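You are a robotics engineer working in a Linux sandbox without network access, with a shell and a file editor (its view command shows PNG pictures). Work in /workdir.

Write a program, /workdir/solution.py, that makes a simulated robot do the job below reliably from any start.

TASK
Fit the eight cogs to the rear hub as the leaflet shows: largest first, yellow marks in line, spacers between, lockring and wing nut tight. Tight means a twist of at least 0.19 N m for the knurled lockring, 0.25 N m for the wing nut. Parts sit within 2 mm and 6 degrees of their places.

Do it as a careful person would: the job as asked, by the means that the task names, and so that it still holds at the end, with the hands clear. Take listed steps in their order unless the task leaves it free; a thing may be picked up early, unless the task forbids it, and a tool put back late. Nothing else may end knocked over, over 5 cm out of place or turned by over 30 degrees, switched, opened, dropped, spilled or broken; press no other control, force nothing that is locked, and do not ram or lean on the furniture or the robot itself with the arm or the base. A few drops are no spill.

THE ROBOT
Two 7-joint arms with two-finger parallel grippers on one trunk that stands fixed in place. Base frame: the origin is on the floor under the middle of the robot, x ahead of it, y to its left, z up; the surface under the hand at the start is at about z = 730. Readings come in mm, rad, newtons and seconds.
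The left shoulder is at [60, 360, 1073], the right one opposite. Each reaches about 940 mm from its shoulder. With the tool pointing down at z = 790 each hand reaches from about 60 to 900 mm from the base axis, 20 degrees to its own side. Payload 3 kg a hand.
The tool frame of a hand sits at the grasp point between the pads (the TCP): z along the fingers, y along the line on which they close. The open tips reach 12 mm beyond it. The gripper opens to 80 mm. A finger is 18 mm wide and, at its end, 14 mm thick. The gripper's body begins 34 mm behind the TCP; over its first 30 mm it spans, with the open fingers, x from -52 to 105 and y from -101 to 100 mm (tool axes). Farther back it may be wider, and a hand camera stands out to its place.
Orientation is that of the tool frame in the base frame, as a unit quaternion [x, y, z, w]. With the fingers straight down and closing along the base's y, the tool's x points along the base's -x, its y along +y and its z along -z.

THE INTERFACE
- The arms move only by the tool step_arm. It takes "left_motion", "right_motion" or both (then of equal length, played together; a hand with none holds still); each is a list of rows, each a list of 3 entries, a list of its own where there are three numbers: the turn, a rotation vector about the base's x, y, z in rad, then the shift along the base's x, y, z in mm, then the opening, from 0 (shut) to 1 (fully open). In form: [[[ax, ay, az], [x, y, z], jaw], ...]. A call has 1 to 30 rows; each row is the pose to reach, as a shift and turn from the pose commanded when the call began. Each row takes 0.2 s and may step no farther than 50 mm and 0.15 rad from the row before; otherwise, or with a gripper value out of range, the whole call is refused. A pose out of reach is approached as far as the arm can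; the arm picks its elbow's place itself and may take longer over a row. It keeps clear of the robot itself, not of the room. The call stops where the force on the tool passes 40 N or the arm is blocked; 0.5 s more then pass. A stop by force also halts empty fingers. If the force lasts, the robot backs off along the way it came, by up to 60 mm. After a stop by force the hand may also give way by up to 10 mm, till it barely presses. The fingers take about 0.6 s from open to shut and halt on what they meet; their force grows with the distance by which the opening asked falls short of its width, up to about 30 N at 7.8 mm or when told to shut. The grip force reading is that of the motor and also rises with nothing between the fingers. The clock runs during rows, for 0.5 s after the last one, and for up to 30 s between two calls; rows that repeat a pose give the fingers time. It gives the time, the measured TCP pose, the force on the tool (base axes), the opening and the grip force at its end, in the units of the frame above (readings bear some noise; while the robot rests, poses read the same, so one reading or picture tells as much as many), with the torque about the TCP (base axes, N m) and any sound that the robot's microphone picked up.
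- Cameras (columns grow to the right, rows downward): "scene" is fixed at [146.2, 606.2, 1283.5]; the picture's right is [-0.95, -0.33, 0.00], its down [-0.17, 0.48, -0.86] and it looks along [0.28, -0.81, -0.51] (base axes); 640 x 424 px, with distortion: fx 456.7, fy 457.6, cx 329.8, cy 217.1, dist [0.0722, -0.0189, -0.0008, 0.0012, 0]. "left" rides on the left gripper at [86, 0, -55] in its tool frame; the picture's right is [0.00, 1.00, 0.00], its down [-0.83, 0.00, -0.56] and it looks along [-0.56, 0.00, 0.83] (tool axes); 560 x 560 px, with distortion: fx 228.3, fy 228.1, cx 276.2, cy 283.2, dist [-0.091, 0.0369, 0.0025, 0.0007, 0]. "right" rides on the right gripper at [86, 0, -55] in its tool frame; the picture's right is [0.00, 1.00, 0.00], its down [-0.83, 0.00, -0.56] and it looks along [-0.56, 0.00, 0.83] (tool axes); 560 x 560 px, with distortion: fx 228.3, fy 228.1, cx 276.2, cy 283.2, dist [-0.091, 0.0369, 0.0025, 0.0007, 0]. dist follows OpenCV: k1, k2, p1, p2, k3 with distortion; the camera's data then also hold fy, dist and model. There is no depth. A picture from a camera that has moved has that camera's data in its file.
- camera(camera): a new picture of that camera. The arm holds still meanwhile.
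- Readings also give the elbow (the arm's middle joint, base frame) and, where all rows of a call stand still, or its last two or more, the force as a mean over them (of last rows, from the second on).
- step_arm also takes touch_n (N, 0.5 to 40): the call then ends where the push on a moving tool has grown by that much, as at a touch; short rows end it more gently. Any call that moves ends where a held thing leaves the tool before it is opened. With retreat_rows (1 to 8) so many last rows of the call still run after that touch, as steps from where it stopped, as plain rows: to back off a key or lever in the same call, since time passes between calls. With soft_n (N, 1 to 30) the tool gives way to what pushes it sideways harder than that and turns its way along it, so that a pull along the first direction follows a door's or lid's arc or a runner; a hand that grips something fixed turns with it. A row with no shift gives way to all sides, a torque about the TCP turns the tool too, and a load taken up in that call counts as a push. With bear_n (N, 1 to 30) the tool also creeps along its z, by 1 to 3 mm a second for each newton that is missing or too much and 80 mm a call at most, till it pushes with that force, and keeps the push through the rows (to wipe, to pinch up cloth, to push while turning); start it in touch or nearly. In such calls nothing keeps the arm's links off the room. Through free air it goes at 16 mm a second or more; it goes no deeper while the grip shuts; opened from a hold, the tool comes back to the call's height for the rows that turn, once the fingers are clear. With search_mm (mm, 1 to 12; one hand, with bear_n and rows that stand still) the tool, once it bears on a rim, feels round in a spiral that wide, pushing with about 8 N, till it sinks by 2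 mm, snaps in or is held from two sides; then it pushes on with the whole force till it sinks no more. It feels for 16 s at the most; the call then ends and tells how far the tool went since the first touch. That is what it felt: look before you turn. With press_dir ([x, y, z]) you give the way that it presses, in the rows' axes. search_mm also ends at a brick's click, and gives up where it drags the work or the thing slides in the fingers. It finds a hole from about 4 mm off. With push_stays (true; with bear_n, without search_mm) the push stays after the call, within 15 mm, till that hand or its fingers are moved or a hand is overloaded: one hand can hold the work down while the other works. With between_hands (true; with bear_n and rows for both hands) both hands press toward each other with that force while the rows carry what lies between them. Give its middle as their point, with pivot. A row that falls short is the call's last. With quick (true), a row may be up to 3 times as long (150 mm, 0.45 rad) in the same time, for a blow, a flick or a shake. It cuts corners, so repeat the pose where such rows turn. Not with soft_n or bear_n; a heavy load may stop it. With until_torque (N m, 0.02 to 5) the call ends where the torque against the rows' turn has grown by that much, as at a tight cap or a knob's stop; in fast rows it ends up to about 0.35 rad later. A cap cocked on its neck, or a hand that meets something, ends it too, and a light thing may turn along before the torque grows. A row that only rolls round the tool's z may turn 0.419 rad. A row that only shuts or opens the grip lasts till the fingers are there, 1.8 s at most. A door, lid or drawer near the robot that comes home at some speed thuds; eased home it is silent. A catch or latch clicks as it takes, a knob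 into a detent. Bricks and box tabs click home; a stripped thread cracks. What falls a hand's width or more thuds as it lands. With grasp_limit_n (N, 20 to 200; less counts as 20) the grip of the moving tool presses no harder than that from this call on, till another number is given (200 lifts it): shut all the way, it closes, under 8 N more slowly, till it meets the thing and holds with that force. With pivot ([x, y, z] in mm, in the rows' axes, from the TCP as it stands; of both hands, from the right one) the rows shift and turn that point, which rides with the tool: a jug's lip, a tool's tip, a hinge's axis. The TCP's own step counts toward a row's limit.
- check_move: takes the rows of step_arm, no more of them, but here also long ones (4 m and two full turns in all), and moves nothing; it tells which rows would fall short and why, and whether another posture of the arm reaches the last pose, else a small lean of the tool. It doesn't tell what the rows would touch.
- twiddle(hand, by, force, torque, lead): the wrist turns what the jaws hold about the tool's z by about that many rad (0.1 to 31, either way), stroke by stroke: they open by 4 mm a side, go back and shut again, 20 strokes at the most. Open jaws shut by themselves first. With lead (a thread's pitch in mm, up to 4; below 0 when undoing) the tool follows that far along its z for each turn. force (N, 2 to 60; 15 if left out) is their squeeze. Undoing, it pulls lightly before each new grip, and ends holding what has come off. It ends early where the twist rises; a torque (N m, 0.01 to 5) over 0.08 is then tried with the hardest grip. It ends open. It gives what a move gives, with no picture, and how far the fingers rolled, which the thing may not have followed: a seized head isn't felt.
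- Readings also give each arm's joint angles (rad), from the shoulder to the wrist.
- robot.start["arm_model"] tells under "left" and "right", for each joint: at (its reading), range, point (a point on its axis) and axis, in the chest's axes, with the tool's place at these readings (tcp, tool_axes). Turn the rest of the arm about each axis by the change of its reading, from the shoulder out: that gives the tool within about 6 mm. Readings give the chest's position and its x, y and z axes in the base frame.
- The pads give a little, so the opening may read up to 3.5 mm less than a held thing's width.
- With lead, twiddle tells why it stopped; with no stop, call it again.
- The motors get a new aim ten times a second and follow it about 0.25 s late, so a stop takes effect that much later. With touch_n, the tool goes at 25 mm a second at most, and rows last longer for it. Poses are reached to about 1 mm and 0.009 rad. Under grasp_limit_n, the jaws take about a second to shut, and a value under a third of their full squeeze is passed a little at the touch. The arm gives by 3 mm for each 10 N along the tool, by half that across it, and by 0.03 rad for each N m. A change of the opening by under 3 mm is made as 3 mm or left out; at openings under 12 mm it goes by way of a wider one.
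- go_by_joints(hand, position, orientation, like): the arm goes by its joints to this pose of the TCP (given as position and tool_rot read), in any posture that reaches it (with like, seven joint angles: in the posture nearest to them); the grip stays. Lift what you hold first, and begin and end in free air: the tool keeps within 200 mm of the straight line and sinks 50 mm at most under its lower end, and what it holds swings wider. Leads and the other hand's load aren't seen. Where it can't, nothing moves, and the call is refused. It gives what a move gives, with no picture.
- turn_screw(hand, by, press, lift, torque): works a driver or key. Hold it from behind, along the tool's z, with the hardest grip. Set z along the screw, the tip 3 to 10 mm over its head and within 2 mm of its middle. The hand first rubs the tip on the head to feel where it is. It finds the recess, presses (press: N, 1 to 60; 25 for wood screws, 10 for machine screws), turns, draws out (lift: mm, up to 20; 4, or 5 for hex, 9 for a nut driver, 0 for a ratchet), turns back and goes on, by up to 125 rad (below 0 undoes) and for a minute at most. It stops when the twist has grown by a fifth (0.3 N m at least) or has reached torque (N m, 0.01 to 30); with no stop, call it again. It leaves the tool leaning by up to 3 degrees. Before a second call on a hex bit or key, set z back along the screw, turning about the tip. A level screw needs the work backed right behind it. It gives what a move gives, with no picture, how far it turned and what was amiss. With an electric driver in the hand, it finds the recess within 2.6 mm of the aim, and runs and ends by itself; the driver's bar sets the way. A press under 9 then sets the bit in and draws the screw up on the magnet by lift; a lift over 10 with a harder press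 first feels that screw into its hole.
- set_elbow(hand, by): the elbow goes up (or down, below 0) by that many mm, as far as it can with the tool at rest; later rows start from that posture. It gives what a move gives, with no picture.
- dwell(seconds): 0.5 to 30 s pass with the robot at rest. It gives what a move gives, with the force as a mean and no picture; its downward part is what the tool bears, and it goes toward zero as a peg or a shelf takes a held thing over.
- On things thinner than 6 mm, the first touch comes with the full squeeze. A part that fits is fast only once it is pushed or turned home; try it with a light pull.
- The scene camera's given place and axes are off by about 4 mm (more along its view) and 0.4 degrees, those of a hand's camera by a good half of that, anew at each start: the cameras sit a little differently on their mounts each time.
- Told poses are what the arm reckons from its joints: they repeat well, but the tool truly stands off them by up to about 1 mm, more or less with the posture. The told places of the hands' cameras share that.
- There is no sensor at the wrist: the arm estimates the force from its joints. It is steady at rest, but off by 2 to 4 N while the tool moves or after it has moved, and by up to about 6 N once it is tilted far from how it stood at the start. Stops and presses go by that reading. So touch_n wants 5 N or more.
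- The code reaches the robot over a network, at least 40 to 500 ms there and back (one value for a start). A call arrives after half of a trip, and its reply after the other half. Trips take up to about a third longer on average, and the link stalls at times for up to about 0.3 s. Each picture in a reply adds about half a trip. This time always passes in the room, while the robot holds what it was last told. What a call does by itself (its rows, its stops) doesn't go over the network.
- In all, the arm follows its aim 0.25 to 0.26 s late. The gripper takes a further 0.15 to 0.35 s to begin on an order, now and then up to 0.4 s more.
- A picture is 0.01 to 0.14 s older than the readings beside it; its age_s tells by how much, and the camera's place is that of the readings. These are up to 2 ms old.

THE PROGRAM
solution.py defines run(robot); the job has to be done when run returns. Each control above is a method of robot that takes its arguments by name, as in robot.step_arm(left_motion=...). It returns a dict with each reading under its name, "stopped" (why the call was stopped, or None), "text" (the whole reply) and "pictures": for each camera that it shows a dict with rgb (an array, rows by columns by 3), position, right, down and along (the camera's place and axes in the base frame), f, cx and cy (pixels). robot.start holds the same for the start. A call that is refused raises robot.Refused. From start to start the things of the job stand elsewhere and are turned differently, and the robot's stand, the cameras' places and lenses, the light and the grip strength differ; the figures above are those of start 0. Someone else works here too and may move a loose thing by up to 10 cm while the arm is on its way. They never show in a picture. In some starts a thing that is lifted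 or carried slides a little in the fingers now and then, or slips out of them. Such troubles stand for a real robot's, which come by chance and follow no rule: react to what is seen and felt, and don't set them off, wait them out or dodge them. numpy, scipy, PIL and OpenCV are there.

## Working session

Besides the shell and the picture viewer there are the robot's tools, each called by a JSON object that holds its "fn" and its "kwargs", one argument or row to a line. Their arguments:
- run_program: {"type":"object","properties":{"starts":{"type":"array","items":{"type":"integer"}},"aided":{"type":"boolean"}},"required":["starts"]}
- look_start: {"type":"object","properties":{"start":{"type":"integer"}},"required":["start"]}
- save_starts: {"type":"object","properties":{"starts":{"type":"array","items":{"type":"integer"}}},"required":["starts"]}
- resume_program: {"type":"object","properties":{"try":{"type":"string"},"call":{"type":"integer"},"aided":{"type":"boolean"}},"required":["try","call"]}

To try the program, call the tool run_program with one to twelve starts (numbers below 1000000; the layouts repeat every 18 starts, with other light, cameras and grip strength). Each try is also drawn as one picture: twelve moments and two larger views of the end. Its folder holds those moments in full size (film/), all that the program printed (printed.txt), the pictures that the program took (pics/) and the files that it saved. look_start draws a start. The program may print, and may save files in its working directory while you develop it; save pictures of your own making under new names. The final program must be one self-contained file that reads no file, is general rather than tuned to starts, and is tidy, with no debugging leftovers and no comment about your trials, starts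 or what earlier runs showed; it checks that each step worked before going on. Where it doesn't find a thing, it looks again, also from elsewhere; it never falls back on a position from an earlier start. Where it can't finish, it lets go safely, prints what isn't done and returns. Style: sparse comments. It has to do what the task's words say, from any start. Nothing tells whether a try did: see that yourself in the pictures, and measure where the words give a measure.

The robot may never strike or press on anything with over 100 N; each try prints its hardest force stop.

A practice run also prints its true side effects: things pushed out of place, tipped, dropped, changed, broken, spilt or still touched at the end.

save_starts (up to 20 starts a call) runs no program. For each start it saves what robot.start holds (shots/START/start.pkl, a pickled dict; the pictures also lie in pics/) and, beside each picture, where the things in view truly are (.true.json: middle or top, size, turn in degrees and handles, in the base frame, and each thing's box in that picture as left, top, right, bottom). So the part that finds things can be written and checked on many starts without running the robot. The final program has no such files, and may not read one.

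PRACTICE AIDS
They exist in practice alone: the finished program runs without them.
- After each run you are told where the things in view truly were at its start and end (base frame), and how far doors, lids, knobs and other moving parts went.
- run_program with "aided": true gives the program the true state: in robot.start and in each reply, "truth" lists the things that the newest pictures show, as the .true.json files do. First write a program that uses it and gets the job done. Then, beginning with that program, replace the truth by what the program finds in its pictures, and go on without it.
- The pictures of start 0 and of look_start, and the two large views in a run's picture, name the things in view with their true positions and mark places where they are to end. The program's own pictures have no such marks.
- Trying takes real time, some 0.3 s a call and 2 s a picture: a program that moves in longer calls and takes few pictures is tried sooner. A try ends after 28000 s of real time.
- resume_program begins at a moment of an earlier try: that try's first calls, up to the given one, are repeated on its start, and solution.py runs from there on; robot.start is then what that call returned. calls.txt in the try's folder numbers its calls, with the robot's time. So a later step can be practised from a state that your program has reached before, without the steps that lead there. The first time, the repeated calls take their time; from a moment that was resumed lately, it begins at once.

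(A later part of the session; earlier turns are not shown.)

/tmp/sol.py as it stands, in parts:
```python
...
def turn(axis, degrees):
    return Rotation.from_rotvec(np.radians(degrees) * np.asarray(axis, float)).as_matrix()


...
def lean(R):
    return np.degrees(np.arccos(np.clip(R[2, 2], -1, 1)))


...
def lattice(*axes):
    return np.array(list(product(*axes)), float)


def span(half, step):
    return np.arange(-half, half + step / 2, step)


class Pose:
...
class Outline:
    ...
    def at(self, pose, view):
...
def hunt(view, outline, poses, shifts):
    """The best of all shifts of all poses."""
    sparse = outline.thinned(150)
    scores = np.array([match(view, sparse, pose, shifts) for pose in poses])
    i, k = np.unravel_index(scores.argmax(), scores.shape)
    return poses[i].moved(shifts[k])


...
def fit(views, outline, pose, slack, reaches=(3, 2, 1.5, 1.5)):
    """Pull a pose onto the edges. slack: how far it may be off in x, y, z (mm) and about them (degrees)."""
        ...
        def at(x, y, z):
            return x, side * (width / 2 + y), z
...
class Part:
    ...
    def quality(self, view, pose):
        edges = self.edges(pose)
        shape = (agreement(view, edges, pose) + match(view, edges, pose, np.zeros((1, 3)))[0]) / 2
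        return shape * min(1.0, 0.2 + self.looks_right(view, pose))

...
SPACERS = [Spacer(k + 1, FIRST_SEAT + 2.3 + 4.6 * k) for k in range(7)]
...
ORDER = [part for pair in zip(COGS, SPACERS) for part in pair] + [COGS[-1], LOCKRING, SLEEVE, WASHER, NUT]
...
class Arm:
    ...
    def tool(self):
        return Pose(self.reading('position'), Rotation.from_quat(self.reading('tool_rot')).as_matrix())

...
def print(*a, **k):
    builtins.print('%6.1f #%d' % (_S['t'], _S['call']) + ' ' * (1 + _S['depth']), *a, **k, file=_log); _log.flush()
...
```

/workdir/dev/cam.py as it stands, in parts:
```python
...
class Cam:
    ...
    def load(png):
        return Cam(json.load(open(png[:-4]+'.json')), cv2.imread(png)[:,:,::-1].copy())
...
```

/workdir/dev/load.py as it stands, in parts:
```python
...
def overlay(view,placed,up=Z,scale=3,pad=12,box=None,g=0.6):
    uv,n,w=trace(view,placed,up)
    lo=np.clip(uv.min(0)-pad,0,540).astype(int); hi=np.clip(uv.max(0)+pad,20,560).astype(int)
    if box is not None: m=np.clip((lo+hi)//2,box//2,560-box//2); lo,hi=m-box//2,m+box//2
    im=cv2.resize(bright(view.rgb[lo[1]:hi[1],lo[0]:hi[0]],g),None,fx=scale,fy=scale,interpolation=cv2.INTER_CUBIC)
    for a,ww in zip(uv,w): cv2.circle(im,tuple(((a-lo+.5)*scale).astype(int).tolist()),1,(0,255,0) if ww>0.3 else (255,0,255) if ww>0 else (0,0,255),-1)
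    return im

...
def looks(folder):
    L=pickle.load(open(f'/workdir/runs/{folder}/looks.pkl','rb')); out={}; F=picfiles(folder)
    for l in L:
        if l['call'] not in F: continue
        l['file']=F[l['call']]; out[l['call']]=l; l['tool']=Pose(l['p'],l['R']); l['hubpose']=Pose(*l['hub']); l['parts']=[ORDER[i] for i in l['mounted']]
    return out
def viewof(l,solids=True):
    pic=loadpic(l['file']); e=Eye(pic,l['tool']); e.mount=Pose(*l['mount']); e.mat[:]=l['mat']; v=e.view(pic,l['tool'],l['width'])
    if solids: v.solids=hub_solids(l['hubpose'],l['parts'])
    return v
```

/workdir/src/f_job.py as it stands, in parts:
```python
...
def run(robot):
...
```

{"fn": "run_program", "kwargs": {
  "starts": [0,9],
  "aided": true
}}

```text
start 0: the program ran to its end; ended at 1578 s after 765 calls; force stops 0; side effects: none; picture: runs/026_start0/film.png
truly, at the start (base frame, mm): twenty-one tooth cog middle [445.0, 50.0, 762.0], turned -80.0 degrees; cog spacer middle [550.0, -290.0, 756.0], turned -90.0 degrees; nineteen tooth cog middle [340.0, 145.0, 762.0], turned -115.0 degrees; cog spacer middle [550.0, -370.0, 756.0], turned -90.0 degrees; seventeen tooth cog middle [560.0, 50.0, 762.0], turned -60.0 degrees; cog spacer middle [550.0, -450.0, 756.0], turned -90.0 degrees; sixteen tooth cog middle [560.0, 155.0, 762.0], turned -105.0 degrees; cog spacer middle [475.0, -330.0, 756.0], turned -90.0 degrees; fifteen tooth cog middle [332.0, 35.0, 762.0], turned -90.0 degrees; cog spacer middle [475.0, -410.0, 756.0], turned -90.0 degrees; fourteen tooth cog middle [445.0, 160.0, 762.0], turned -70.0 degrees; cog spacer middle [475.0, -490.0, 756.0], turned -90.0 degrees; thirteen tooth cog middle [560.0, -45.0, 762.0], turned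 -125.0 degrees; cog spacer middle [400.0, -290.0, 756.0], turned -90.0 degrees; twelve tooth cog middle [445.0, -53.0, 762.0], turned -75.0 degrees; axle sleeve middle [309.0, -126.0, 748.0], turned 16.0 degrees
truly, at the end (base frame, mm): twenty-one tooth cog middle [478.0, -165.0, 835.0], turned -92.0 degrees; nineteen tooth cog middle [478.0, -165.0, 839.0], turned -92.0 degrees; seventeen tooth cog middle [478.0, -165.0, 844.0], turned -92.0 degrees; sixteen tooth cog middle [478.0, -165.0, 849.0], turned -92.0 degrees; fifteen tooth cog middle [478.0, -165.0, 853.0], turned -92.0 degrees; fourteen tooth cog middle [478.0, -165.0, 858.0], turned -92.0 degrees; cog spacer middle [478.0, -165.0, 865.0], turned -152.0 degrees; thirteen tooth cog middle [478.0, -165.0, 862.0], turned -92.0 degrees; twelve tooth cog middle [478.0, -165.0, 867.0], turned -92.0 degrees; axle sleeve middle [478.0, -165.0, 881.0], turned 30.0 degrees; axle washer middle [478.0, -165.0, 891.0], turned -91.0 degrees; knurled lockring middle [478.0, -165.0, 872.0], turned -96.0 degrees; wing nut middle [478.0, -165.0, 904.0], turned -111.0 degrees; clamped rear hub middle [478.0, -165.0, 822.0], turned -92.0 degrees; hub board middle [450.0, -165.0, 747.0], turned -90.0 degrees; hub leaflet middle [761.0, -80.0, 863.0], turned -90.0 degrees

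start 9: the program ran to its end; ended at 1665 s after 777 calls; force stops 2, the hardest at 40 N; side effects: none; picture: runs/026_start9/film.png
truly, at the start (base frame, mm): twenty-one tooth cog middle [445.0, 150.0, 762.0], turned -80.0 degrees; cog spacer middle [550.0, -190.0, 756.0], turned -90.0 degrees; nineteen tooth cog middle [340.0, 245.0, 762.0], turned -115.0 degrees; cog spacer middle [550.0, -270.0, 756.0], turned -90.0 degrees; seventeen tooth cog middle [560.0, 150.0, 762.0], turned -60.0 degrees; cog spacer middle [550.0, -350.0, 756.0], turned -90.0 degrees; sixteen tooth cog middle [560.0, 255.0, 762.0], turned -105.0 degrees; cog spacer middle [475.0, -230.0, 756.0], turned -90.0 degrees; fifteen tooth cog middle [332.0, 135.0, 762.0], turned -90.0 degrees; cog spacer middle [475.0, -310.0, 756.0], turned -90.0 degrees; fourteen tooth cog middle [445.0, 260.0, 762.0], turned -70.0 degrees; cog spacer middle [475.0, -390.0, 756.0], turned -90.0 degrees; thirteen tooth cog middle [560.0, 55.0, 762.0], turned -125.0 degrees; cog spacer middle [400.0, -190.0, 756.0], turned -90.0 degrees; twelve tooth cog middle [445.0, 47.0, 762.0], turned -75.0 degrees; axle sleeve middle [318.0, -201.0, 748.0], turned 1.0 degrees
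truly, at the end (base frame, mm): twenty-one tooth cog middle [478.0, -65.0, 835.0], turned -93.0 degrees; nineteen tooth cog middle [478.0, -65.0, 839.0], turned -93.0 degrees; seventeen tooth cog middle [478.0, -65.0, 844.0], turned -93.0 degrees; sixteen tooth cog middle [478.0, -65.0, 849.0], turned -92.0 degrees; fifteen tooth cog middle [478.0, -65.0, 853.0], turned -93.0 degrees; fourteen tooth cog middle [478.0, -65.0, 858.0], turned -92.0 degrees; cog spacer middle [478.0, -65.0, 865.0], turned -33.0 degrees; thirteen tooth cog middle [478.0, -65.0, 862.0], turned -93.0 degrees; twelve tooth cog middle [478.0, -65.0, 867.0], turned -92.0 degrees; axle sleeve middle [478.0, -65.0, 881.0], turned -14.0 degrees; axle washer middle [478.0, -65.0, 891.0], turned -91.0 degrees; knurled lockring middle [478.0, -65.0, 872.0], turned -108.0 degrees; wing nut middle [478.0, -65.0, 904.0], turned 151.0 degrees; clamped rear hub middle [478.0, -65.0, 822.0], turned -93.0 degrees; hub board middle [450.0, -65.0, 747.0], turned -90.0 degrees; hub leaflet middle [786.0, 33.0, 863.0], turned -98.0 degrees
```

```bash
cd /workdir; dev/sm 026
```

```text
026_start0 21T:.26/20.0(855.0,-90,t9) s1:.68/-0.4(837.0) 19T:.56/2.5(840.0,-90) s2:.68/0.5(842.0) 17T:.44/1.3(844.0,-90) s3:.67/1.2(846.0) 16T:.50/2.4(849.0,-90) s4:.68/1.1(851.0) 15T:.47/1.7(853.0,-90) s5:.67/0.8(856.0) 14T:.48/2.3(858.0,-90) s6:.74/0.8(860.0) [#329 shallow] [#338 shallow] [#347 shallow] [#356 shallow] [#365 shallow] 
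  [692.4 #366 ! thread_on it would not go on] [#391 shallow] [#399 shallow] [#408 shallow] [#417 shallow] [#426 shallow] 
  [816.8 #427 ! thread_on it would not go on] [#453 shallow] [#462 shallow] [#471 shallow] [#480 shallow] [#489 shallow] 
  [942.6 #490 ! thread_on it would not go on] [#515 shallow] [#524 shallow] 13T:.51/1.4(863.0,-89) s7:.66/0.5(865.0) 12T:.56/1.5(867.0,-90) lockring:.65/1.0 tw -.13 .30 .38 .14 .49 n12 sleeve:.51/-0.7(881.0) washer:.67/-0.5(891.0) wing nut:.60/-0.7 tw .12 .15 .27 .45 .74 n21 END 1578.0s
026_start9 21T:.30/21.4(854.0,-90,t9) s1:.67/1.2(837.0) 19T:.63/1.6(840.0,-90) s2:.71/0.1(842.0) 17T:.47/2.5(844.0,-90) s3:.63/0.3(846.0) 16T:.56/2.0(849.0,-90) s4:.68/0.8(851.0) 15T:.54/1.6(853.0,-90) s5:.65/1.5(856.0) 14T:.58/1.1(858.0,-90) s6:.74/0.0(860.0) [#330 shallow] [#338 shallow] [#347 shallow] [#356 shallow] [#365 shallow] 
  [717.7 #366 ! thread_on it would not go on] 
  [748.7 #382 ! line_up it slipped out of the fingers] 
  [748.7 #382 ! thread_on it slipped out of the fingers] [#421 shallow] [#430 shallow] [#439 shallow] [#447 shallow] [#456 shallow] 
  [916.4 #457 ! thread_on it would not go on] [#483 shallow] [#491 shallow] 13T:.57/1.7(863.0,-89) s7:.63/0.7(865.0) 12T:.62/1.6(867.0,-90) lockring:.63/1.3 tw .22 .20 .00 .28 .44 n14 [#629 shallow] [#638 shallow] [#647 shallow] [#656 shallow] sleeve:.61/-0.7(881.0) washer:.71/0.6 
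  [1449.9 #702 ! take the fingers closed to 35 mm] wing nut:.14/-0.4 tw -.08 -.05 -.05 .59 .91 n15 END 1664.5s
```

```bash
cd /workdir; ls -la --time-style=full-iso runs/026_start0/ runs/026_start9 | cut -c24-100; ls -la --time-style=full-iso runs/026_start0/pics | awk '{print $7,$9}' | sed -n '4p;40p;100p;160p;220p;280p;$p'; dev/lg 026_start0 308 340 175 | grep -v '< spot_hub'
```

```text
nt    4096 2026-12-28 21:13:01.419706931 +0000 .
nt    4096 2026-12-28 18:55:05.220078606 +0000 ..
nt   15905 1970-01-01 00:00:00.000000000 +0000 calls.txt
nt    4096 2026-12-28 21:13:01.351706934 +0000 film
nt 1412526 1970-01-01 00:00:00.000000000 +0000 film.png
nt  157057 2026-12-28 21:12:28.274330659 +0000 log.txt
nt  332143 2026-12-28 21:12:23.747708623 +0000 looks.pkl
nt   12288 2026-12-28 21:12:23.734585467 +0000 pics
nt       0 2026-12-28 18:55:05.559204900 +0000 printed.txt
nt   65578 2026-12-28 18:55:05.230609911 +0000 solution.py



nt    4096 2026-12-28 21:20:27.355686904 +0000 .
nt    4096 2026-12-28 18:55:05.220078606 +0000 ..
nt   16181 1970-01-01 00:00:00.000000000 +0000 calls.txt
nt    4096 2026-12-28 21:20:27.271686908 +0000 film
nt 1417474 1970-01-01 00:00:00.000000000 +0000 film.png
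nt  165485 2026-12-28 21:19:53.578150367 +0000 log.txt
nt  350536 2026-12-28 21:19:48.295688658 +0000 looks.pkl
nt   12288 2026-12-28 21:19:48.275359090 +0000 pics
nt       0 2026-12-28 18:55:04.085604685 +0000 printed.txt
nt   65578 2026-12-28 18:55:03.758887899 +0000 solution.py
00:00:00.000000000 000_left.json
00:00:00.000000000 100_right.json
00:00:00.000000000 295_right.json
00:00:00.000000000 462_right.json
00:00:00.000000000 644_left.json
00:00:00.000000000 823_right.png
 579.6 #308 . r 3 479.9 -164.5 875.2 y-90.1 t33.9 w 51.0 g 0.1 F [-0.4, 0.8, 0.1] Tz -0.18 q7 0.9 
 580.7 #309 . r 2 479.9 -164.4 934.1 y-90.1 t33.9 w 51.0 g 0.1 F [1.2, 1.0, 1.6] Tz -0.22 q7 1.1 
 582.0 #310 . r 3 480.2 -290.0 950.5 y-90.0 t34.1 w 79.9 g 0.0 F [-0.1, 2.2, 0.3] Tz -0.08 q7 1.0 
 583.5 #311 . r 4 480.1 -289.0 895.6 y-90.0 t34.1 w 79.9 g 0.0 F [1.2, 2.2, 0.9] Tz -0.09 q7 0.8 
 583.5 #312 CHECK spacer 6 0.74 dz 0.8 [([480.0, -165.0, 860.0], -90.0, 0)]
 583.5 #312 < check [0.74,P(479.7 -165.3 861.1 y180.0 l0.0)]
 583.5 #312 ========= 13-tooth cog
 585.1 #313 . r 2 480.2 -290.1 949.9 y-90.1 t34.0 w 79.9 g 0.0 F [0.9, 1.8, 1.1] Tz -0.17 q7 1.0 
 586.6 #314 . r 4 479.9 -332.0 980.1 y-90.0 t34.1 w 79.9 g 0.1 F [1.7, 2.0, 1.0] Tz -0.15 q7 1.0 
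 588.6 #315 . l 6 561.2 -43.0 949.6 y46.9 t33.7 w 69.9 g 0.1 F [1.6, 1.9, 0.8] Tz 0.26 q7 1.1 
 590.5 #316 . l 6 561.2 -43.3 814.4 y46.9 t34.1 w 69.9 g 0.0 F [1.3, -0.5, 1.0] Tz 0.2 q7 1.0 
 590.5 #317 pin 13-tooth cog 0.60 P(560.7 -44.0 762.0 y144.8 l0.0) true [([560.0, -45.0, 762.0], -125.0, 0)]
 590.5 #317 < approach Grip(left 561.7 -43.0 769.5 y44.8 t34.0 ((34, 7.5), 0))
 593.4 #318 . l 9 561.6 -43.4 768.7 y44.8 t34.1 w 69.9 g 0.1 F [0.8, 1.9, 2.9] Tz 0.49 q7 0.9 {touch_n: 8} 
 595.9 #319 . l 3 561.5 -43.5 769.5 y44.8 t34.1 w 54.8 g 17.6 F [0.2, 1.8, 2.8] Tz 0.49 q7 0.9 {grasp_limit_n: 20} 
 597.2 #320 . l 3 561.5 -43.5 769.5 y44.8 t34.1 w 54.5 g 29.2 F [0.2, 2.0, 2.9] Tz 0.48 q7 0.9 {grasp_limit_n: 200} 
 599.0 #321 . l 4 561.7 -42.9 785.7 y44.8 t34.1 w 54.5 g 29.2 F [1.1, 1.2, 1.3] Tz 0.38 q7 0.9 
 600.4 #322 . r 4 479.7 -385.1 980.2 y-90.0 t34.1 w 79.9 g 0.0 F [-0.5, 2.8, -0.1] Tz -0.33 q7 0.9 
 602.0 #323 . l 4 561.5 -43.2 932.2 y44.8 t34.1 w 54.5 g 29.4 F [0.7, -0.5, 1.4] Tz 0.46 q7 1.0 
 604.1 #324 . l 7 492.3 -94.4 933.0 y80.1 t34.1 w 54.5 g 29.2 F [2.5, 1.3, 2.9] Tz 0.14 q7 1.4 
 604.1 #325 < in_hand P(491.9 -97.0 928.1 y-179.8 l0.3) q 0.71 true [([492.0, -96.0, 925.0], -90.0, 0)]
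 606.6 #326 . l 7 480.1 -162.2 930.6 y80.2 t34.0 w 54.5 g 29.4 F [2.3, 2.2, 0.5] Tz 0.07 q7 1.6 
 606.6 #327 < in_hand P(479.7 -164.8 925.7 y-179.7 l0.2) q 0.70 true [([479.0, -164.0, 923.0], -90.0, 0)]
 609.9 #328 . l 11 480.6 -161.9 879.0 y80.3 t33.6 w 54.5 g 29.1 F [1.5, 1.4, 3.4] Tz 0.24 q7 1.5 {touch_n: 8} 
 620.4 #329 . l 3 480.3 -163.0 874.2 y79.8 t33.7 w 54.5 g 29.2 F [2.4, 0.3, 2.9] Tz 0.23 q7 1.5 FEEL [-0.3, -0.3, 0.1], STOP 3 (left hand): it sank and bears again, or is held
 620.4 #329 < deep_enough False P(479.9 -165.6 869.3 y-179.9 l0.6)
 621.9 #330 . l 4 480.1 -163.2 891.2 y79.8 t33.7 w 54.5 g 28.7 F [1.3, 0.9, 1.4] Tz 0.19 q7 1.5 
 622.9 #331 . l 1 479.8 -162.5 929.9 y79.8 t33.7 w 54.5 g 29.6 F [1.6, -0.2, 3.0] Tz 0.25 q7 1.6 
 624.4 #332 . l 4 492.9 -92.7 930.2 y80.1 t33.8 w 54.5 g 28.7 F [0.6, -0.3, 1.1] Tz 0.24 q7 1.4 
 624.4 #333 < in_hand P(492.5 -95.3 925.3 y-179.9 l0.0) q 0.73 true [([492.0, -95.0, 922.0], -90.0, 0)]
 626.9 #334 . l 7 480.6 -162.7 929.8 y80.1 t33.8 w 54.5 g 29.6 F [-1.3, -0.1, 2.9] Tz 0.33 q7 1.6 
 626.9 #335 < in_hand P(480.2 -165.3 924.9 y-179.8 l0.0) q 0.70 true [([480.0, -164.0, 922.0], -90.0, 0)]
 630.3 #336 . l 11 480.3 -161.5 879.1 y81.6 t33.8 w 54.5 g 29.2 F [1.6, 1.1, 1.5] Tz 0.14 q7 1.5 {touch_n: 8} 
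 631.4 #337 . l 2 480.5 -162.5 878.9 y81.6 t33.8 w 54.5 g 30.0 F [2.1, 1.5, 2.0] Tz 0.08 q7 1.5 
 638.6 #338 . l 3 480.4 -162.8 874.1 y79.7 t33.8 w 54.5 g 29.3 F [2.8, 0.6, 3.9] Tz 0.14 q7 1.5 FEEL [-0.3, 0.2, -3.1], STOP 3 (left hand): it sank and bears again, or is held
 638.6 #338 < deep_enough False P(480.0 -165.4 869.2 y179.9 l0.4)
 640.1 #339 . l 4 480.0 -162.9 891.3 y79.7 t33.9 w 54.5 g 29.4 F [0.6, 3.1, 2.4] Tz 0.19 q7 1.5 
 641.2 #340 . l 1 480.4 -162.9 929.7 y79.7 t33.9 w 54.5 g 29.1 F [1.3, 1.6, 1.6] Tz 0.12 q7 1.6 
```

```bash
cd /workdir; dev/lg 026_start9 376 420 165 | grep -v '< spot_hub' | grep -vE 'take_stock|> search' | cut -c1-165; grep -n 'passed 40\|over 40\|force on the tool pass\|blocked' runs/026_start9/log.txt | cut -c1-260
```

```text
 738.8 #376 . l 6 560.5 56.4 814.5 y65.2 t33.9 w 69.9 g 0.0 F [-1.1, 2.8, -0.9] Tz 0.33 q7 0.9 
 738.8 #377 pin 13-tooth cog 0.62 P(560.5 54.6 762.0 y145.5 l0.0) true [([560.0, 55.0, 762.0], -125.0, 0)]
 738.8 #377 < approach Grip(left 561.1 55.9 769.5 y65.5 t34.0 ((34, 7.5), 0))
 742.2 #378 . l 10 561.0 55.8 769.3 y65.6 t34.0 w 69.9 g 0.1 F [-1.5, 4.3, 1.5] Tz 0.49 q7 0.9 {touch_n: 8} 
 744.2 #379 . l 3 560.9 55.8 769.3 y65.6 t34.0 w 54.7 g 18.5 F [-1.4, 4.1, 1.5] Tz 0.45 q7 0.9 {grasp_limit_n: 20} 
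 745.6 #380 . l 3 560.9 55.9 769.3 y65.6 t34.0 w 54.6 g 23.2 F [-1.6, 4.3, 1.5] Tz 0.47 q7 0.9 {grasp_limit_n: 200} 
 747.2 #381 . l 4 560.4 55.9 784.8 y65.6 t34.0 w 54.6 g 22.7 F [-0.8, 3.6, -0.6] Tz 0.18 q7 0.9 
 748.7 #382 . l 4 560.4 55.8 910.9 y65.4 t33.8 w 22.4 g 0.0 F [-2.9, 2.6, -1.6] Tz 0.38 q7 1.1 [STOP 4 (left hand): the held thing left the tool]
 748.7 #382 ! line_up it slipped out of the fingers
 748.7 #382 ! thread_on it slipped out of the fingers
 748.7 #382 ! mount it slipped out of the fingers
 748.7 #382 13-tooth cog: it slipped out of the fingers
 750.7 #383 . l 3 560.4 55.7 911.1 y65.4 t33.8 w 34.1 g 0.1 F [-3.1, 2.3, -1.4] Tz 0.36 q7 1.1 
 752.1 #384 . l 3 560.7 55.8 949.5 y65.4 t33.9 w 34.1 g 0.1 F [-3.0, 3.7, -0.7] Tz 0.3 q7 1.1 
 753.5 #385 . r 3 479.1 -283.7 979.8 y-89.5 t34.1 w 80.0 g 0.1 F [1.3, -2.7, -0.6] Tz 0.27 q7 1.0 
 756.8 #386 . r 12 398.9 -353.4 949.9 y0.2 t34.1 w 80.0 g 0.2 F [0.8, -4.8, -1.8] Tz -0.21 q7 0.0 
 758.4 #387 . r 4 398.7 -352.2 870.1 y-0.4 t34.0 w 80.0 g 0.1 F [0.2, -4.0, -1.4] Tz -0.11 q7 0.0 
 760.2 #389 . r 2 399.1 -352.3 930.2 y-0.4 t33.8 w 80.0 g 0.1 F [0.0, -3.4, -3.3] Tz -0.16 q7 0.0 
 761.9 #390 . r 4 563.1 -353.5 949.7 y0.0 t34.0 w 80.0 g 0.0 F [-0.4, -4.2, -1.4] Tz -0.18 q7 0.0 
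 763.5 #391 . r 4 562.7 -352.6 869.9 y0.0 t34.0 w 80.0 g 0.0 F [0.3, -3.3, -2.4] Tz -0.1 q7 0.0 
 766.0 #393 . l 5 479.7 127.8 980.2 y65.4 t33.8 w 34.1 g 0.1 F [-1.8, 2.3, -0.2] Tz 0.37 q7 1.0 
 767.2 #394 . r 2 562.5 -353.0 929.7 y0.1 t33.8 w 80.0 g 0.1 F [1.2, -4.8, -1.8] Tz -0.23 q7 0.0 
 769.6 #395 . r 8 399.1 -161.8 930.0 y0.1 t34.0 w 80.0 g 0.0 F [0.5, -4.8, -1.6] Tz -0.15 q7 0.3 
 772.4 #397 . r 6 563.6 -162.1 930.1 y-0.4 t34.2 w 80.0 g 0.1 F [1.0, -4.2, -0.6] Tz -0.2 q7 0.3 
 774.7 #399 . r 1 563.3 -162.3 950.6 y-0.4 t34.1 w 80.0 g 0.1 F [0.6, -4.1, -1.0] Tz -0.19 q7 0.3 
 776.5 #400 . r 5 479.6 -260.6 979.7 y-0.4 t34.2 w 80.0 g 0.1 F [-0.6, -3.4, -1.5] Tz -0.11 q7 0.2 
 779.5 #401 . l 11 399.1 28.7 929.7 y-0.2 t33.8 w 34.1 g 0.0 F [0.5, 3.6, -1.5] Tz 0.34 q7 0.5 
 782.9 #403 . l 6 563.2 29.6 930.6 y0.4 t34.4 w 34.1 g 0.0 F [-1.3, 3.9, -0.3] Tz 0.36 q7 0.5 
 782.9 #404 < search None
 785.5 #405 . l 1 563.2 29.8 949.9 y0.5 t34.4 w 34.1 g 0.1 F [-2.3, 1.7, -2.3] Tz 0.1 q7 0.5 
 788.3 #406 . l 10 480.2 343.4 979.9 y0.5 t34.4 w 34.1 g 0.1 F [-2.4, 2.7, -1.0] Tz 0.23 q7 0.0 
 790.7 #407 . r 8 561.3 53.6 949.4 y-13.5 t34.4 w 69.9 g 0.1 F [0.8, -4.2, -1.7] Tz -0.12 q7 0.8 
 792.7 #408 . r 6 560.5 54.0 814.5 y-13.9 t33.8 w 69.9 g 0.1 F [0.6, -4.4, -1.7] Tz -0.1 q7 0.7 
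 792.7 #409 pin 13-tooth cog 0.57 P(559.7 53.9 762.0 y146.5 l0.0) true [([559.0, 55.0, 762.0], -124.0, 0)]
 792.7 #409 < approach Grip(right 561.1 53.5 769.5 y-13.5 t34.0 ((34, 7.5), 0))
 796.0 #410 . r 10 561.8 53.2 769.4 y-13.8 t34.0 w 69.9 g 0.2 F [1.5, -3.8, -1.6] Tz 0.01 q7 0.7 {touch_n: 8} 
 798.4 #411 . r 3 561.9 53.3 769.6 y-13.8 t34.0 w 54.7 g 18.1 F [1.4, -3.2, -1.5] Tz 0.02 q7 0.7 {grasp_limit_n: 20} 
 799.8 #412 . r 3 561.9 53.3 769.6 y-13.8 t34.0 w 54.7 g 22.8 F [1.5, -3.2, -1.5] Tz 0.03 q7 0.7 {grasp_limit_n: 200} 
 801.4 #413 . r 4 561.6 53.4 785.7 y-13.8 t34.0 w 54.7 g 23.1 F [0.1, -4.3, -2.2] Tz -0.14 q7 0.7 
 803.1 #414 . r 4 561.7 53.2 933.0 y-13.8 t34.0 w 54.7 g 22.3 F [-0.6, -3.8, -3.5] Tz -0.07 q7 0.8 
 805.3 #415 . r 7 547.5 -41.5 933.0 y19.3 t34.0 w 54.7 g 22.7 F [1.2, -4.4, -2.6] Tz -0.2 q7 0.3 
 805.3 #416 < in_hand P(544.2 -42.6 928.8 y-179.1 l1.4) q 0.70 true [([545.0, -42.0, 925.0], -89.0, 1)]
 808.1 #417 . r 7 483.2 -65.3 929.4 y19.5 t33.8 w 54.7 g 22.4 F [-0.5, -2.9, -2.3] Tz -0.04 q7 0.2 
 808.1 #418 < in_hand P(480.0 -66.2 925.2 y-179.2 l0.4) q 0.60 true [([481.0, -65.0, 922.0], -89.0, 0)]
 811.7 #419 . r 11 483.5 -64.8 878.2 y18.9 t34.2 w 54.7 g 22.4 F [-1.5, -5.3, 0.4] Tz -0.14 q7 0.2 {touch_n: 8} 
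 812.9 #420 . r 2 483.6 -65.1 878.2 y19.5 t34.3 w 54.7 g 22.6 F [-2.2, -2.9, 0.9] Tz -0.15 q7 0.2 
1247:1216.7 #591    . l step 13 478.6 -64.7 881.8 y-150.1 t1.3 w 39.9 g 22.7 F [-1.5, 1.0, 0.9] Tz 0.17 q -0.0 0.6 0.8 2.0 -0.6 0.8 -1.4  ['stops so far: 1, the hardest at 40 N', 'stopped in row 10 (left hand): the force on the tool passed its limit at 40 N (t
1266:1242.4 #601     . l step 6 480.2 -65.0 881.3 y105.0 t1.4 w 44.5 g 1.0 F [-3.5, 1.6, 0.7] Tz 0.12 q -0.2 0.8 1.1 2.0 -0.9 1.0 -3.1  ['stops so far: 2, the hardest at 40 N', 'stopped in row 1 (left hand): the force on the tool passed its limit at 40 N (the 
```

```bash
cd /workdir; python3 - <<'E'
exec(open('dev/load.py').read())
for run in('026_start0','026_start9'):
    L=looks(run)
    print(run,[(c,l['by'][-1][:5],[(t['centre'][2],t['tilt']) for t in l['truth'] if 'twenty' in t['name']]) for c,l in L.items() if 44<c<90])
    print([(c,[(t['centre'],t['yaw']) for t in l['truth'] if 'leaflet' in t['name']]) for c,l in L.items() if any('leaflet' in t['name'] for t in l['truth'])][:12])
E
dev/lg 026_start9 44 60 130 | grep -v '< spot_hub'
```

```text
026_start0 [(55, 'check', [(855.0, 9)]), (60, 'appro', [(855.0, 9)]), (68, 'line_', [(855.0, 9)]), (70, 'line_', [(855.0, 9)]), (79, 'check', [(835.0, 0)]), (82, 'appro', [(835.0, 0)])]
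[]
026_start9 [(56, 'check', [(854.0, 9)]), (61, 'appro', [(854.0, 9)]), (69, 'line_', [(835.0, 0)]), (71, 'line_', [(835.0, 0)]), (80, 'check', [(835.0, 0)]), (83, 'appro', [(835.0, 0)])]
[]
 89.4 #44 < in_hand P(479.8 -65.6 887.6 y-179.3 l0.4) q 0.88 true [([479.0, -67.0, 885.0], -90.0, 0)]
 91.4 #45 . r 3 480.5 -99.7 872.5 y-1.0 t90.0 w 1.8 g 22.6 F [6.3, -2.2, -1.1] Tz 1.11 q7 -1.3 {touch_n: 8} 
 100.0 #46 . r 3 479.6 -99.5 845.9 y-1.7 t87.5 w 1.8 g 22.8 F [7.3, -2.7, -0.2] Tz 1.25 q7 -1.3 FEEL [-1.2, 0.1, -25.7], STOP 3 (r
 100.0 #46 < deep_enough True P(480.7 -63.9 845.5 y179.7 l2.8)
 102.2 #47 . r 7 479.7 -99.8 864.5 y-0.0 t90.0 w 1.8 g 23.1 F [6.1, -2.8, -0.9] Tz 1.0 q7 -1.3 
 104.4 #48 . r 3 479.8 -99.8 864.4 y-0.0 t90.0 w 29.8 g 0.0 F [5.9, -2.8, -1.0] Tz 0.98 q7 -1.3 
 106.6 #49 . r 7 479.3 -131.4 864.9 y-0.0 t90.0 w 29.8 g 0.1 F [6.3, -1.5, -1.4] Tz 1.08 q7 -1.3 
 107.8 #50 . r 2 479.9 -171.9 914.8 y-0.2 t89.8 w 29.8 g 0.2 F [6.5, -1.9, -0.9] Tz 1.0 q7 -1.2 
 109.4 #51 . r 4 480.1 -284.1 990.2 y0.0 t90.1 w 29.8 g 0.0 F [5.3, -1.4, -1.2] Tz 0.99 q7 -1.1 
 112.8 #52 . r 12 480.8 -283.9 990.2 y-0.1 t0.2 w 29.8 g 0.1 F [1.0, -1.8, -1.4] Tz -0.02 q7 0.1 
 112.8 #52 < hand_over None
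 113.8 #53 . l 1 479.7 -15.6 935.0 y90.2 t34.1 w 80.0 g 0.0 F [-2.0, 3.4, -0.1] Tz 0.3 q7 1.4 
 115.2 #54 . l 2 481.2 61.2 949.2 y90.0 t34.0 w 80.0 g 0.0 F [-1.7, 1.0, 0.8] Tz 0.25 q7 1.3 
 116.8 #55 . l 4 480.9 59.9 896.6 y90.0 t34.0 w 80.0 g 0.2 F [-0.7, 1.2, 2.2] Tz 0.16 q7 1.1 
 116.8 #56 CHECK 21-tooth cog 0.30 dz 21.4 [([480.0, -65.0, 854.0], -90.0, 9)]
 116.8 #56 < check [0.30,P(480.7 -64.7 856.4 y-179.7 l0.0)]
 116.8 #56 ========= spacer 1
 118.7 #57 . l 2 480.2 59.6 949.5 y90.1 t33.9 w 80.0 g 0.0 F [-0.5, 3.5, -0.8] Tz 0.08 q7 1.3 
 120.3 #58 . l 4 480.7 98.7 980.0 y90.0 t34.0 w 80.0 g 0.0 F [-2.9, 0.4, -1.3] Tz 0.18 q7 1.3 
 123.5 #59 . r 12 551.6 -192.0 949.7 y-88.0 t34.2 w 56.8 g 0.0 F [2.3, -0.9, -0.2] Tz 0.23 q7 1.1 
 125.5 #60 . r 6 551.3 -191.8 808.3 y-87.9 t34.3 w 56.8 g 0.0 F [2.5, -0.5, 0.5] Tz 0.31 q7 0.8 
```

```bash
cd /workdir; dev/lg 026_start9 578 612 330 | grep -v '< spot_hub' | grep -v let_go | cut -c1-330 | sed -E 's/\[stops so far: [0-9], the hardest at 40 N, //' ; python3 - <<'E'
import json,glob
for n in (9,0,4,13):
  for f in glob.glob(f'/workdir/shots/{n}/**/*.true.json',recursive=True):
    d=json.load(open(f)); d=d if isinstance(d,list) else list(d.values())[0]
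    for t in d:
        if 'leaflet' in t['name']: print(n,f[-25:],t['centre'],t['yaw'])
E
```

```text
1173.0 #578 . l 13 478.8 -63.5 882.9 y8.7 t0.9 w 51.9 g 0.1 F [-0.2, 0.8, 0.3] Tz 0.22 q7 1.1 
1176.9 #579 . l 13 477.4 -64.3 881.9 y104.5 t1.1 w 40.0 g 23.0 F [-4.9, -2.5, 0.5] Tz 0.06 q7 -3.1 
1178.7 #580 . l 3 478.3 -64.0 883.1 y104.5 t0.9 w 52.0 g 0.2 F [-2.1, -1.5, -0.2] Tz -0.01 q7 -3.1 
1182.1 #581 . l 13 478.8 -63.7 882.7 y8.6 t1.3 w 52.0 g 0.1 F [-0.1, 1.7, 0.0] Tz 0.16 q7 1.1 
1185.9 #582 . l 13 477.5 -64.9 881.9 y105.0 t1.0 w 39.9 g 22.3 F [-3.5, -2.3, -0.7] Tz 0.07 q7 -3.1 
1187.7 #583 . l 3 478.2 -63.5 881.8 y105.1 t1.0 w 51.9 g 0.0 F [-0.6, 1.8, -0.7] Tz 0.05 q7 -3.1 
1191.1 #584 . l 13 478.2 -63.7 881.7 y8.9 t1.1 w 51.9 g 0.0 F [-0.9, 0.4, 1.3] Tz 0.07 q7 1.1 
1194.9 #585 . l 13 477.6 -64.6 880.9 y104.8 t1.0 w 40.0 g 22.7 F [-1.9, -3.1, 1.0] Tz 0.07 q7 -3.1 
1196.7 #586 . l 3 478.4 -63.5 881.9 y104.8 t1.0 w 52.0 g 0.1 F [-0.1, 0.8, -0.4] Tz 0.1 q7 -3.1 
1200.2 #587 . l 13 478.6 -63.5 880.9 y9.2 t1.1 w 51.9 g 0.0 F [-3.4, 1.2, 0.4] Tz 0.12 q7 1.1 
1204.0 #588 . l 13 477.4 -63.9 880.6 y105.1 t1.0 w 40.0 g 22.9 F [-2.5, 1.8, 0.6] Tz 0.19 q7 -3.1 
1205.8 #589 . l 3 478.6 -63.7 880.9 y105.0 t1.0 w 52.1 g 0.1 F [-0.2, 1.6, -0.2] Tz 0.13 q7 -3.1 
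1209.2 #590 . l 13 478.8 -63.7 881.0 y8.9 t1.0 w 52.1 g 0.0 F [-0.6, 0.7, 0.4] Tz 0.04 q7 1.1 
1216.7 #591 . l 13 478.6 -64.7 881.8 y-150.1 t1.3 w 39.9 g 22.7 F [-1.5, 1.0, 0.9] Tz 0.17 q7 -1.4 STOP 10 (left hand): the force on the tool passed its limit at 40 N (the readings are from after the stop); the commanded pose is now the me]
1218.3 #592 . l 3 478.8 -65.6 881.9 y-150.1 t1.4 w 51.9 g 0.0 F [-0.8, 0.7, 1.0] Tz 0.07 q7 -1.4 [stops so far: 1, the hardest at 40 N]
1221.1 #593 . l 7 478.0 -65.8 881.2 y91.0 t1.3 w 39.9 g 22.9 F [-4.0, 1.0, -2.4] Tz 0.06 q7 -3.4 [stops so far: 1, the hardest at 40 N]
1222.7 #594 . l 3 478.9 -65.7 882.3 y91.5 t1.3 w 51.9 g 0.2 F [-0.1, 0.5, -1.8] Tz 0.14 q7 -3.3 [stops so far: 1, the hardest at 40 N]
1226.1 #595 . l 13 479.3 -65.3 881.4 y-4.9 t1.3 w 51.9 g 0.1 F [-1.9, -1.0, 0.5] Tz 0.11 q7 0.9 [stops so far: 1, the hardest at 40 N]
1229.7 #596 . l 12 478.4 -65.9 881.9 y104.1 t1.5 w 40.2 g 23.1 F [-5.0, 0.6, 2.2] Tz 0.45 q7 -3.1 [stops so far: 1, the hardest at 40 N]
1232.0 #597 . l 3 478.4 -65.9 881.8 y104.1 t1.4 w 52.1 g 0.0 F [-0.7, 2.1, 0.1] Tz 0.23 q7 -3.1 [stops so far: 1, the hardest at 40 N]
1235.4 #598 . l 13 479.2 -64.8 881.3 y8.0 t1.3 w 52.1 g 0.1 F [-2.5, 1.1, -0.2] Tz 0.05 q7 1.1 [stops so far: 1, the hardest at 40 N]
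1239.2 #599 . l 13 478.2 -65.8 881.2 y105.0 t1.5 w 40.2 g 23.1 F [-4.3, -0.6, 2.1] Tz 0.25 q7 -3.1 [stops so far: 1, the hardest at 40 N]
1241.0 #600 . l 3 478.9 -65.2 880.4 y105.0 t1.5 w 52.1 g 0.2 F [-1.3, 0.3, -0.8] Tz 0.05 q7 -3.1 [stops so far: 1, the hardest at 40 N]
1241.0 #600 > nip_up left lockring
1242.4 #601 . l 6 480.2 -65.0 881.3 y105.0 t1.4 w 44.5 g 1.0 F [-3.5, 1.6, 0.7] Tz 0.12 q7 -3.1 STOP 1 (left hand): the force on the tool passed its limit at 40 N (the readings are from after the stop); the commanded pose is now the mea]
1244.2 #602 . l 3 480.1 -65.0 881.2 y105.0 t1.4 w 52.3 g 0.1 F [-2.1, 2.2, 0.1] Tz 0.12 q7 -3.1 [stops so far: 2, the hardest at 40 N]
1246.6 #603 . l 6 478.4 -65.5 880.9 y93.9 t1.5 w 39.9 g 22.7 F [-5.2, 0.6, 0.4] Tz 0.39 q7 -3.3 [stops so far: 2, the hardest at 40 N]
1248.7 #604 . l 3 478.3 -65.5 880.9 y93.9 t1.5 w 51.9 g 0.0 F [-0.5, -0.1, -0.2] Tz 0.11 q7 -3.3 [stops so far: 2, the hardest at 40 N]
1252.1 #605 . l 13 479.8 -64.7 881.3 y-2.6 t1.3 w 51.9 g 0.1 F [-1.2, -0.8, 0.3] Tz 0.21 q7 0.9 [stops so far: 2, the hardest at 40 N]
1254.5 #606 . l 6 479.8 -65.8 881.2 y-13.9 t1.3 w 40.0 g 22.9 F [-1.5, -2.8, 0.0] Tz 0.46 q7 0.7 [stops so far: 2, the hardest at 40 N]
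1256.3 #607 . l 3 479.4 -65.1 881.2 y-14.5 t1.3 w 52.0 g 0.1 F [-0.7, 1.2, 0.6] Tz 0.02 q7 0.7 [stops so far: 2, the hardest at 40 N]
1256.3 #607 < nip_up True
1256.3 #607 < screw_down None
1257.5 #608 . l 2 480.1 -64.6 935.1 y-14.5 t1.3 w 52.0 g 0.1 F [-1.5, 2.1, -1.1] Tz 0.02 q7 0.7 [stops so far: 2, the hardest at 40 N]
1261.1 #609 . l 14 479.5 59.3 950.2 y90.4 t34.5 w 80.0 g 0.1 F [-2.0, 2.2, -1.1] Tz 0.29 q7 1.3 [stops so far: 2, the hardest at 40 N]
1262.8 #610 . l 4 479.9 59.0 896.5 y89.8 t33.8 w 80.0 g 0.0 F [-0.2, 2.8, 0.1] Tz 0.17 q7 1.1 [stops so far: 2, the hardest at 40 N]
1262.8 #611 CHECK lockring 0.63 dz 1.3 []
1262.8 #611 < check [0.63,P(479.1 -65.0 873.3 y178.9 l0.0)]
1262.8 #611 ========= sleeve
1264.6 #612 . l 2 480.0 59.4 949.7 y89.9 t33.7 w 80.0 g 0.0 F [-0.5, 1.8, 0.0] Tz 0.23 q7 1.3 [stops so far: 2, the hardest at 40 N]Traceback (most recent call last):
  File "<stdin>", line 5, in <module>
TypeError: 'float' object is not iterable
```

```bash
cd /workdir; grep -l leaflet shots/*/*/*.true.json shots/*/*.true.json 2>/dev/null | head -3; cat > /tmp/t.py <<'E'
exec(open('dev/load.py').read())
NAMES = {21: 'twenty-one', 19: 'nineteen', 17: 'seventeen', 16: 'sixteen', 15: 'fifteen', 14: 'fourteen', 13: 'thirteen', 12: 'twelve'}
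for run in('026_start0','026_start9'):
  L=looks(run); cnt={}
  for c,l in L.items():
    if l['by'][-1]!='line_up': continue
    part=ORDER[l['part']]; key=NAMES[part.teeth] if part.teeth else 'spacer' if part in SPACERS else part.name.split()[-1]
    T=[t for t in l['truth'] if key in t['name'] and t['centre'][2]>900]
    cnt[part]=cnt.get(part,0)+1
    if not T or cnt[part]>2 or part in SPACERS[2:]: continue
    t=T[0]; tp=np.array(t['centre']); v=viewof(l,False); tool=l['tool']
    g=Pose(tp,turn(Z,t['yaw']-90)); 
    spin=3*bool(part.teeth)
    st=fit([v],part.outline,g,(2,2,.05,0,0,spin)); 
    sw=[Pose(g.p,turn(tool.R[:,1],a)@g.R) for a in span(24*(part.bore>15),4)]
    sl=hunt(v,part.outline,sw,lattice(span(6,1.5),[0],span(6,1.5))@tool.R.T); sl=fit([v],part.outline,sl,(2,2,2,3*(part.bore>15),3*(part.bore>15),spin))
    print(run[-1],c,part.name[:9],'dz %.1f'%(tool.p[2]-tp[2]),'steady %.2f'%part.quality(v,st),st.p-tp,'slid %.2f'%part.quality(v,sl),sl.p-tp,'%.1f'%lean(sl.R))
E
python3 /tmp/t.py | sed 's/  */ /g'
```

```text
0 27 21-tooth dz -7.2 steady 0.70 [ 0.26 -0.24 0.01] slid 0.85 [-0.04 1.99 0.99] 0.3
0 29 21-tooth dz -6.8 steady 0.58 [ 0.31 -1.74 0.01] slid 0.85 [-0.16 2.01 1.47] 0.2
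0 68 spacer 1 dz 7.5 steady 0.87 [0.03 0.54 0. ] slid 0.88 [ 0.14 0.09 -1.42] 3.6
0 70 spacer 1 dz 8.1 steady 0.80 [ 0.27 -0.52 -0. ] slid 0.81 [ 0.15 -0.22 0.63] 0.9
0 93 19-tooth dz 11.6 steady 0.35 [ 0.11 -0.05 0. ] slid 0.71 [-0.27 -0.18 2.74] 0.7
0 95 19-tooth dz 11.5 steady 0.36 [0.33 0.58 0. ] slid 0.66 [ 0.3 -1.06 2.62] 0.1
0 117 spacer 2 dz 6.8 steady 0.88 [-0.13 0.7 -0. ] slid 0.89 [-0.11 0.31 -1.04] 1.5
0 119 spacer 2 dz 7.4 steady 0.75 [ 0.46 0.35 -0. ] slid 0.71 [ 0.37 -0.33 -5.27] 24.1
0 140 17-tooth dz 8.0 steady 0.40 [ 0.71 -0.59 0. ] slid 0.70 [ 0.63 -0.92 2.62] 0.5
0 142 17-tooth dz 8.0 steady 0.34 [0.27 0.45 0. ] slid 0.57 [ 0.43 -1.05 2.58] 0.6
0 186 16-tooth dz 12.4 steady 0.37 [ 0.73 -0.1 0. ] slid 0.72 [-0.14 -1.31 3.24] 1.8
0 188 16-tooth dz 11.8 steady 0.35 [0.29 0.09 0. ] slid 0.63 [ 0.67 -0.65 2.58] 1.5
0 232 15-tooth dz 8.4 steady 0.39 [ 0.68 -0.37 0. ] slid 0.68 [ 0.86 -1.08 3.25] 1.1
0 234 15-tooth dz 7.9 steady 0.45 [-0.13 0.72 0.01] slid 0.66 [-0.02 -0.44 2.33] 0.7
0 278 14-tooth dz 8.2 steady 0.39 [ 0.01 -0.44 0. ] slid 0.65 [-0.14 -0.89 3.17] 0.7
0 280 14-tooth dz 7.8 steady 0.47 [ 0.4 -0.03 0. ] slid 0.65 [-0.04 -1.09 2.49] 0.8
0 325 13-tooth dz 8.0 steady 0.43 [ 0.1 -0.32 0. ] slid 0.71 [-0.1 -1.03 3.03] 0.3
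0 327 13-tooth dz 7.6 steady 0.47 [0.64 0.52 0. ] slid 0.70 [ 0.71 -0.76 2.55] 0.3
0 574 12-tooth dz 10.5 steady 0.34 [ 0.71 -0.26 0. ] slid 0.71 [-1.28 1.27 2.51] 0.5
0 576 12-tooth dz 10.0 steady 0.55 [ 0.59 -0.44 0. ] slid 0.71 [-1.73 1.91 2.15] 0.4
0 650 sleeve dz 10.5 steady 0.67 [0.55 0.54 0. ] slid 0.49 [ 0.12 2.02 -7.37] 0.0
0 652 sleeve dz 10.7 steady 0.69 [ 0.26 -0.44 0. ] slid 0.63 [ 0.63 1.41 -6.17] 0.0
0 674 washer dz 8.0 steady 0.62 [1.67 0.76 0. ] slid 0.73 [-2.28 0.66 2.88] 0.0
0 676 washer dz 7.7 steady 0.56 [0.62 0.38 0. ] slid 0.59 [-1.27 0.3 1.36] 0.0
9 29 21-tooth dz -6.8 steady 0.60 [-0.2 -1.47 0.01] slid 0.88 [0.28 1.4 0.91] 0.5
9 31 21-tooth dz -6.6 steady 0.70 [ 0.2 -1.19 0.01] slid 0.89 [-0.07 1.02 1.07] 0.3
9 69 spacer 1 dz 7.7 steady 0.78 [-0.83 0.61 0. ] slid 0.92 [-0.81 1.24 0.81] 0.8
9 71 spacer 1 dz 7.5 steady 0.82 [-0.45 0.16 -0. ] slid 0.79 [-0.59 0.88 2.06] 3.4
9 94 19-tooth dz 8.1 steady 0.37 [0.48 0.13 0. ] slid 0.67 [-0.06 -0.87 2.31] 0.1
9 96 19-tooth dz 7.7 steady 0.42 [-0.38 -0.02 0.01] slid 0.71 [ 0.05 -1.02 1.88] 0.1
9 118 spacer 2 dz 7.5 steady 0.88 [-0.53 0.88 0. ] slid 0.91 [-0.6 1.16 0.5 ] 0.4
9 120 spacer 2 dz 7.8 steady 0.78 [-1.04 0.16 0. ] slid 0.67 [-0.54 -0.6 -5.53] 24.0
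9 141 17-tooth dz 7.7 steady 0.52 [ 0.13 -0.33 0.01] slid 0.72 [-0.53 -0.96 1.7 ] 0.3
9 143 17-tooth dz 7.7 steady 0.47 [0.16 0.25 0.01] slid 0.61 [-0.37 -0.47 1.52] 0.3
9 187 16-tooth dz 7.0 steady 0.49 [ 0.27 -0.04 0.01] slid 0.72 [ 0.37 -0.26 1.91] 0.5
9 189 16-tooth dz 6.9 steady 0.44 [-0.4 0.29 0.01] slid 0.62 [-0.29 -0.7 1.72] 0.1
9 232 15-tooth dz 9.9 steady 0.41 [ 0.27 -0.91 0. ] slid 0.74 [ 0.23 -1.05 2.75] 3.7
9 234 15-tooth dz 9.0 steady 0.42 [-0.11 -0.36 0. ] slid 0.60 [-0.3 -1.32 2.19] 0.6
9 278 14-tooth dz 7.7 steady 0.47 [ 0.19 -0.11 0. ] slid 0.75 [-0.33 -0.57 2.64] 0.1
9 280 14-tooth dz 7.1 steady 0.45 [-0.55 -0.04 0.01] slid 0.58 [-0.73 -0.83 1.96] 0.6
9 325 13-tooth dz 7.4 steady 0.49 [0.37 0.34 0. ] slid 0.71 [ 0.35 -0.77 2.26] 0.5
9 327 13-tooth dz 8.1 steady 0.41 [-0.14 -0.34 0. ] slid 0.68 [ 0.31 -1.03 2.94] 0.1
9 542 12-tooth dz 9.4 steady 0.50 [ 0.59 -0.33 0. ] slid 0.65 [-1.42 1.61 1.7 ] 0.6
9 544 12-tooth dz 9.4 steady 0.58 [ 0.5 -0.59 0. ] slid 0.68 [-1.25 1.38 1.98] 0.8
9 624 sleeve dz 10.0 steady 0.45 [-0.23 0.97 -0. ] slid 0.54 [-0.48 4.72 5.18] 0.0
9 626 sleeve dz 12.0 steady 0.45 [-0.68 0.6 -0. ] slid 0.53 [-0.78 2.46 3.05] 0.0
```

```bash
cd /workdir; cat > /tmp/t.py <<'E'
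exec(open('dev/load.py').read())
L=looks('026_start0'); ims=[]
for c,key in((325,'thirteen'),(317,'thirteen'),(93,'nineteen')):
    l=L[c]; part=ORDER[l['part']]; t=[t for t in l['truth'] if key in t['name']][0]; v=viewof(l,False)
    g=Pose(t['centre'],turn(Z,t['yaw']-90)); st=fit([v],part.outline,g,(2,2,.05,0,0,3)); print(t,st.p,part.quality(v,st))
    im=overlay(v,part.outline.at(st,v),scale=4 if c!=93 else 3,box=140 if c!=93 else 186); ims.append(im[:556,:556])
cv2.imwrite('/tmp/a.png',np.hstack(ims)[:,:,::-1])
E
python3 /tmp/t.py | cut -c1-300
```

```text
{'name': 'thirteen tooth cog', 'centre': [492.0, -96.0, 925.0], 'size': [55.0, 56.0, 2.0], 'yaw': -90.0, 'tilt': 0, 'foot_top_z': [924.0, 926.0]} [492.1  -96.32 925.  ] 0.42859582874031965
{'name': 'thirteen tooth cog', 'centre': [560.0, -45.0, 762.0], 'size': [55.0, 56.0, 2.0], 'yaw': -125.0, 'tilt': 0, 'foot_top_z': [761.0, 763.0]} [559.85 -45.33 762.  ] 0.5813691589880315
{'name': 'nineteen tooth cog', 'centre': [492.0, -97.0, 920.0], 'size': [79.0, 80.0, 2.0], 'yaw': -90.0, 'tilt': 1, 'foot_top_z': [919.0, 922.0]} [492.11 -97.05 920.  ] 0.35079888227278644
```

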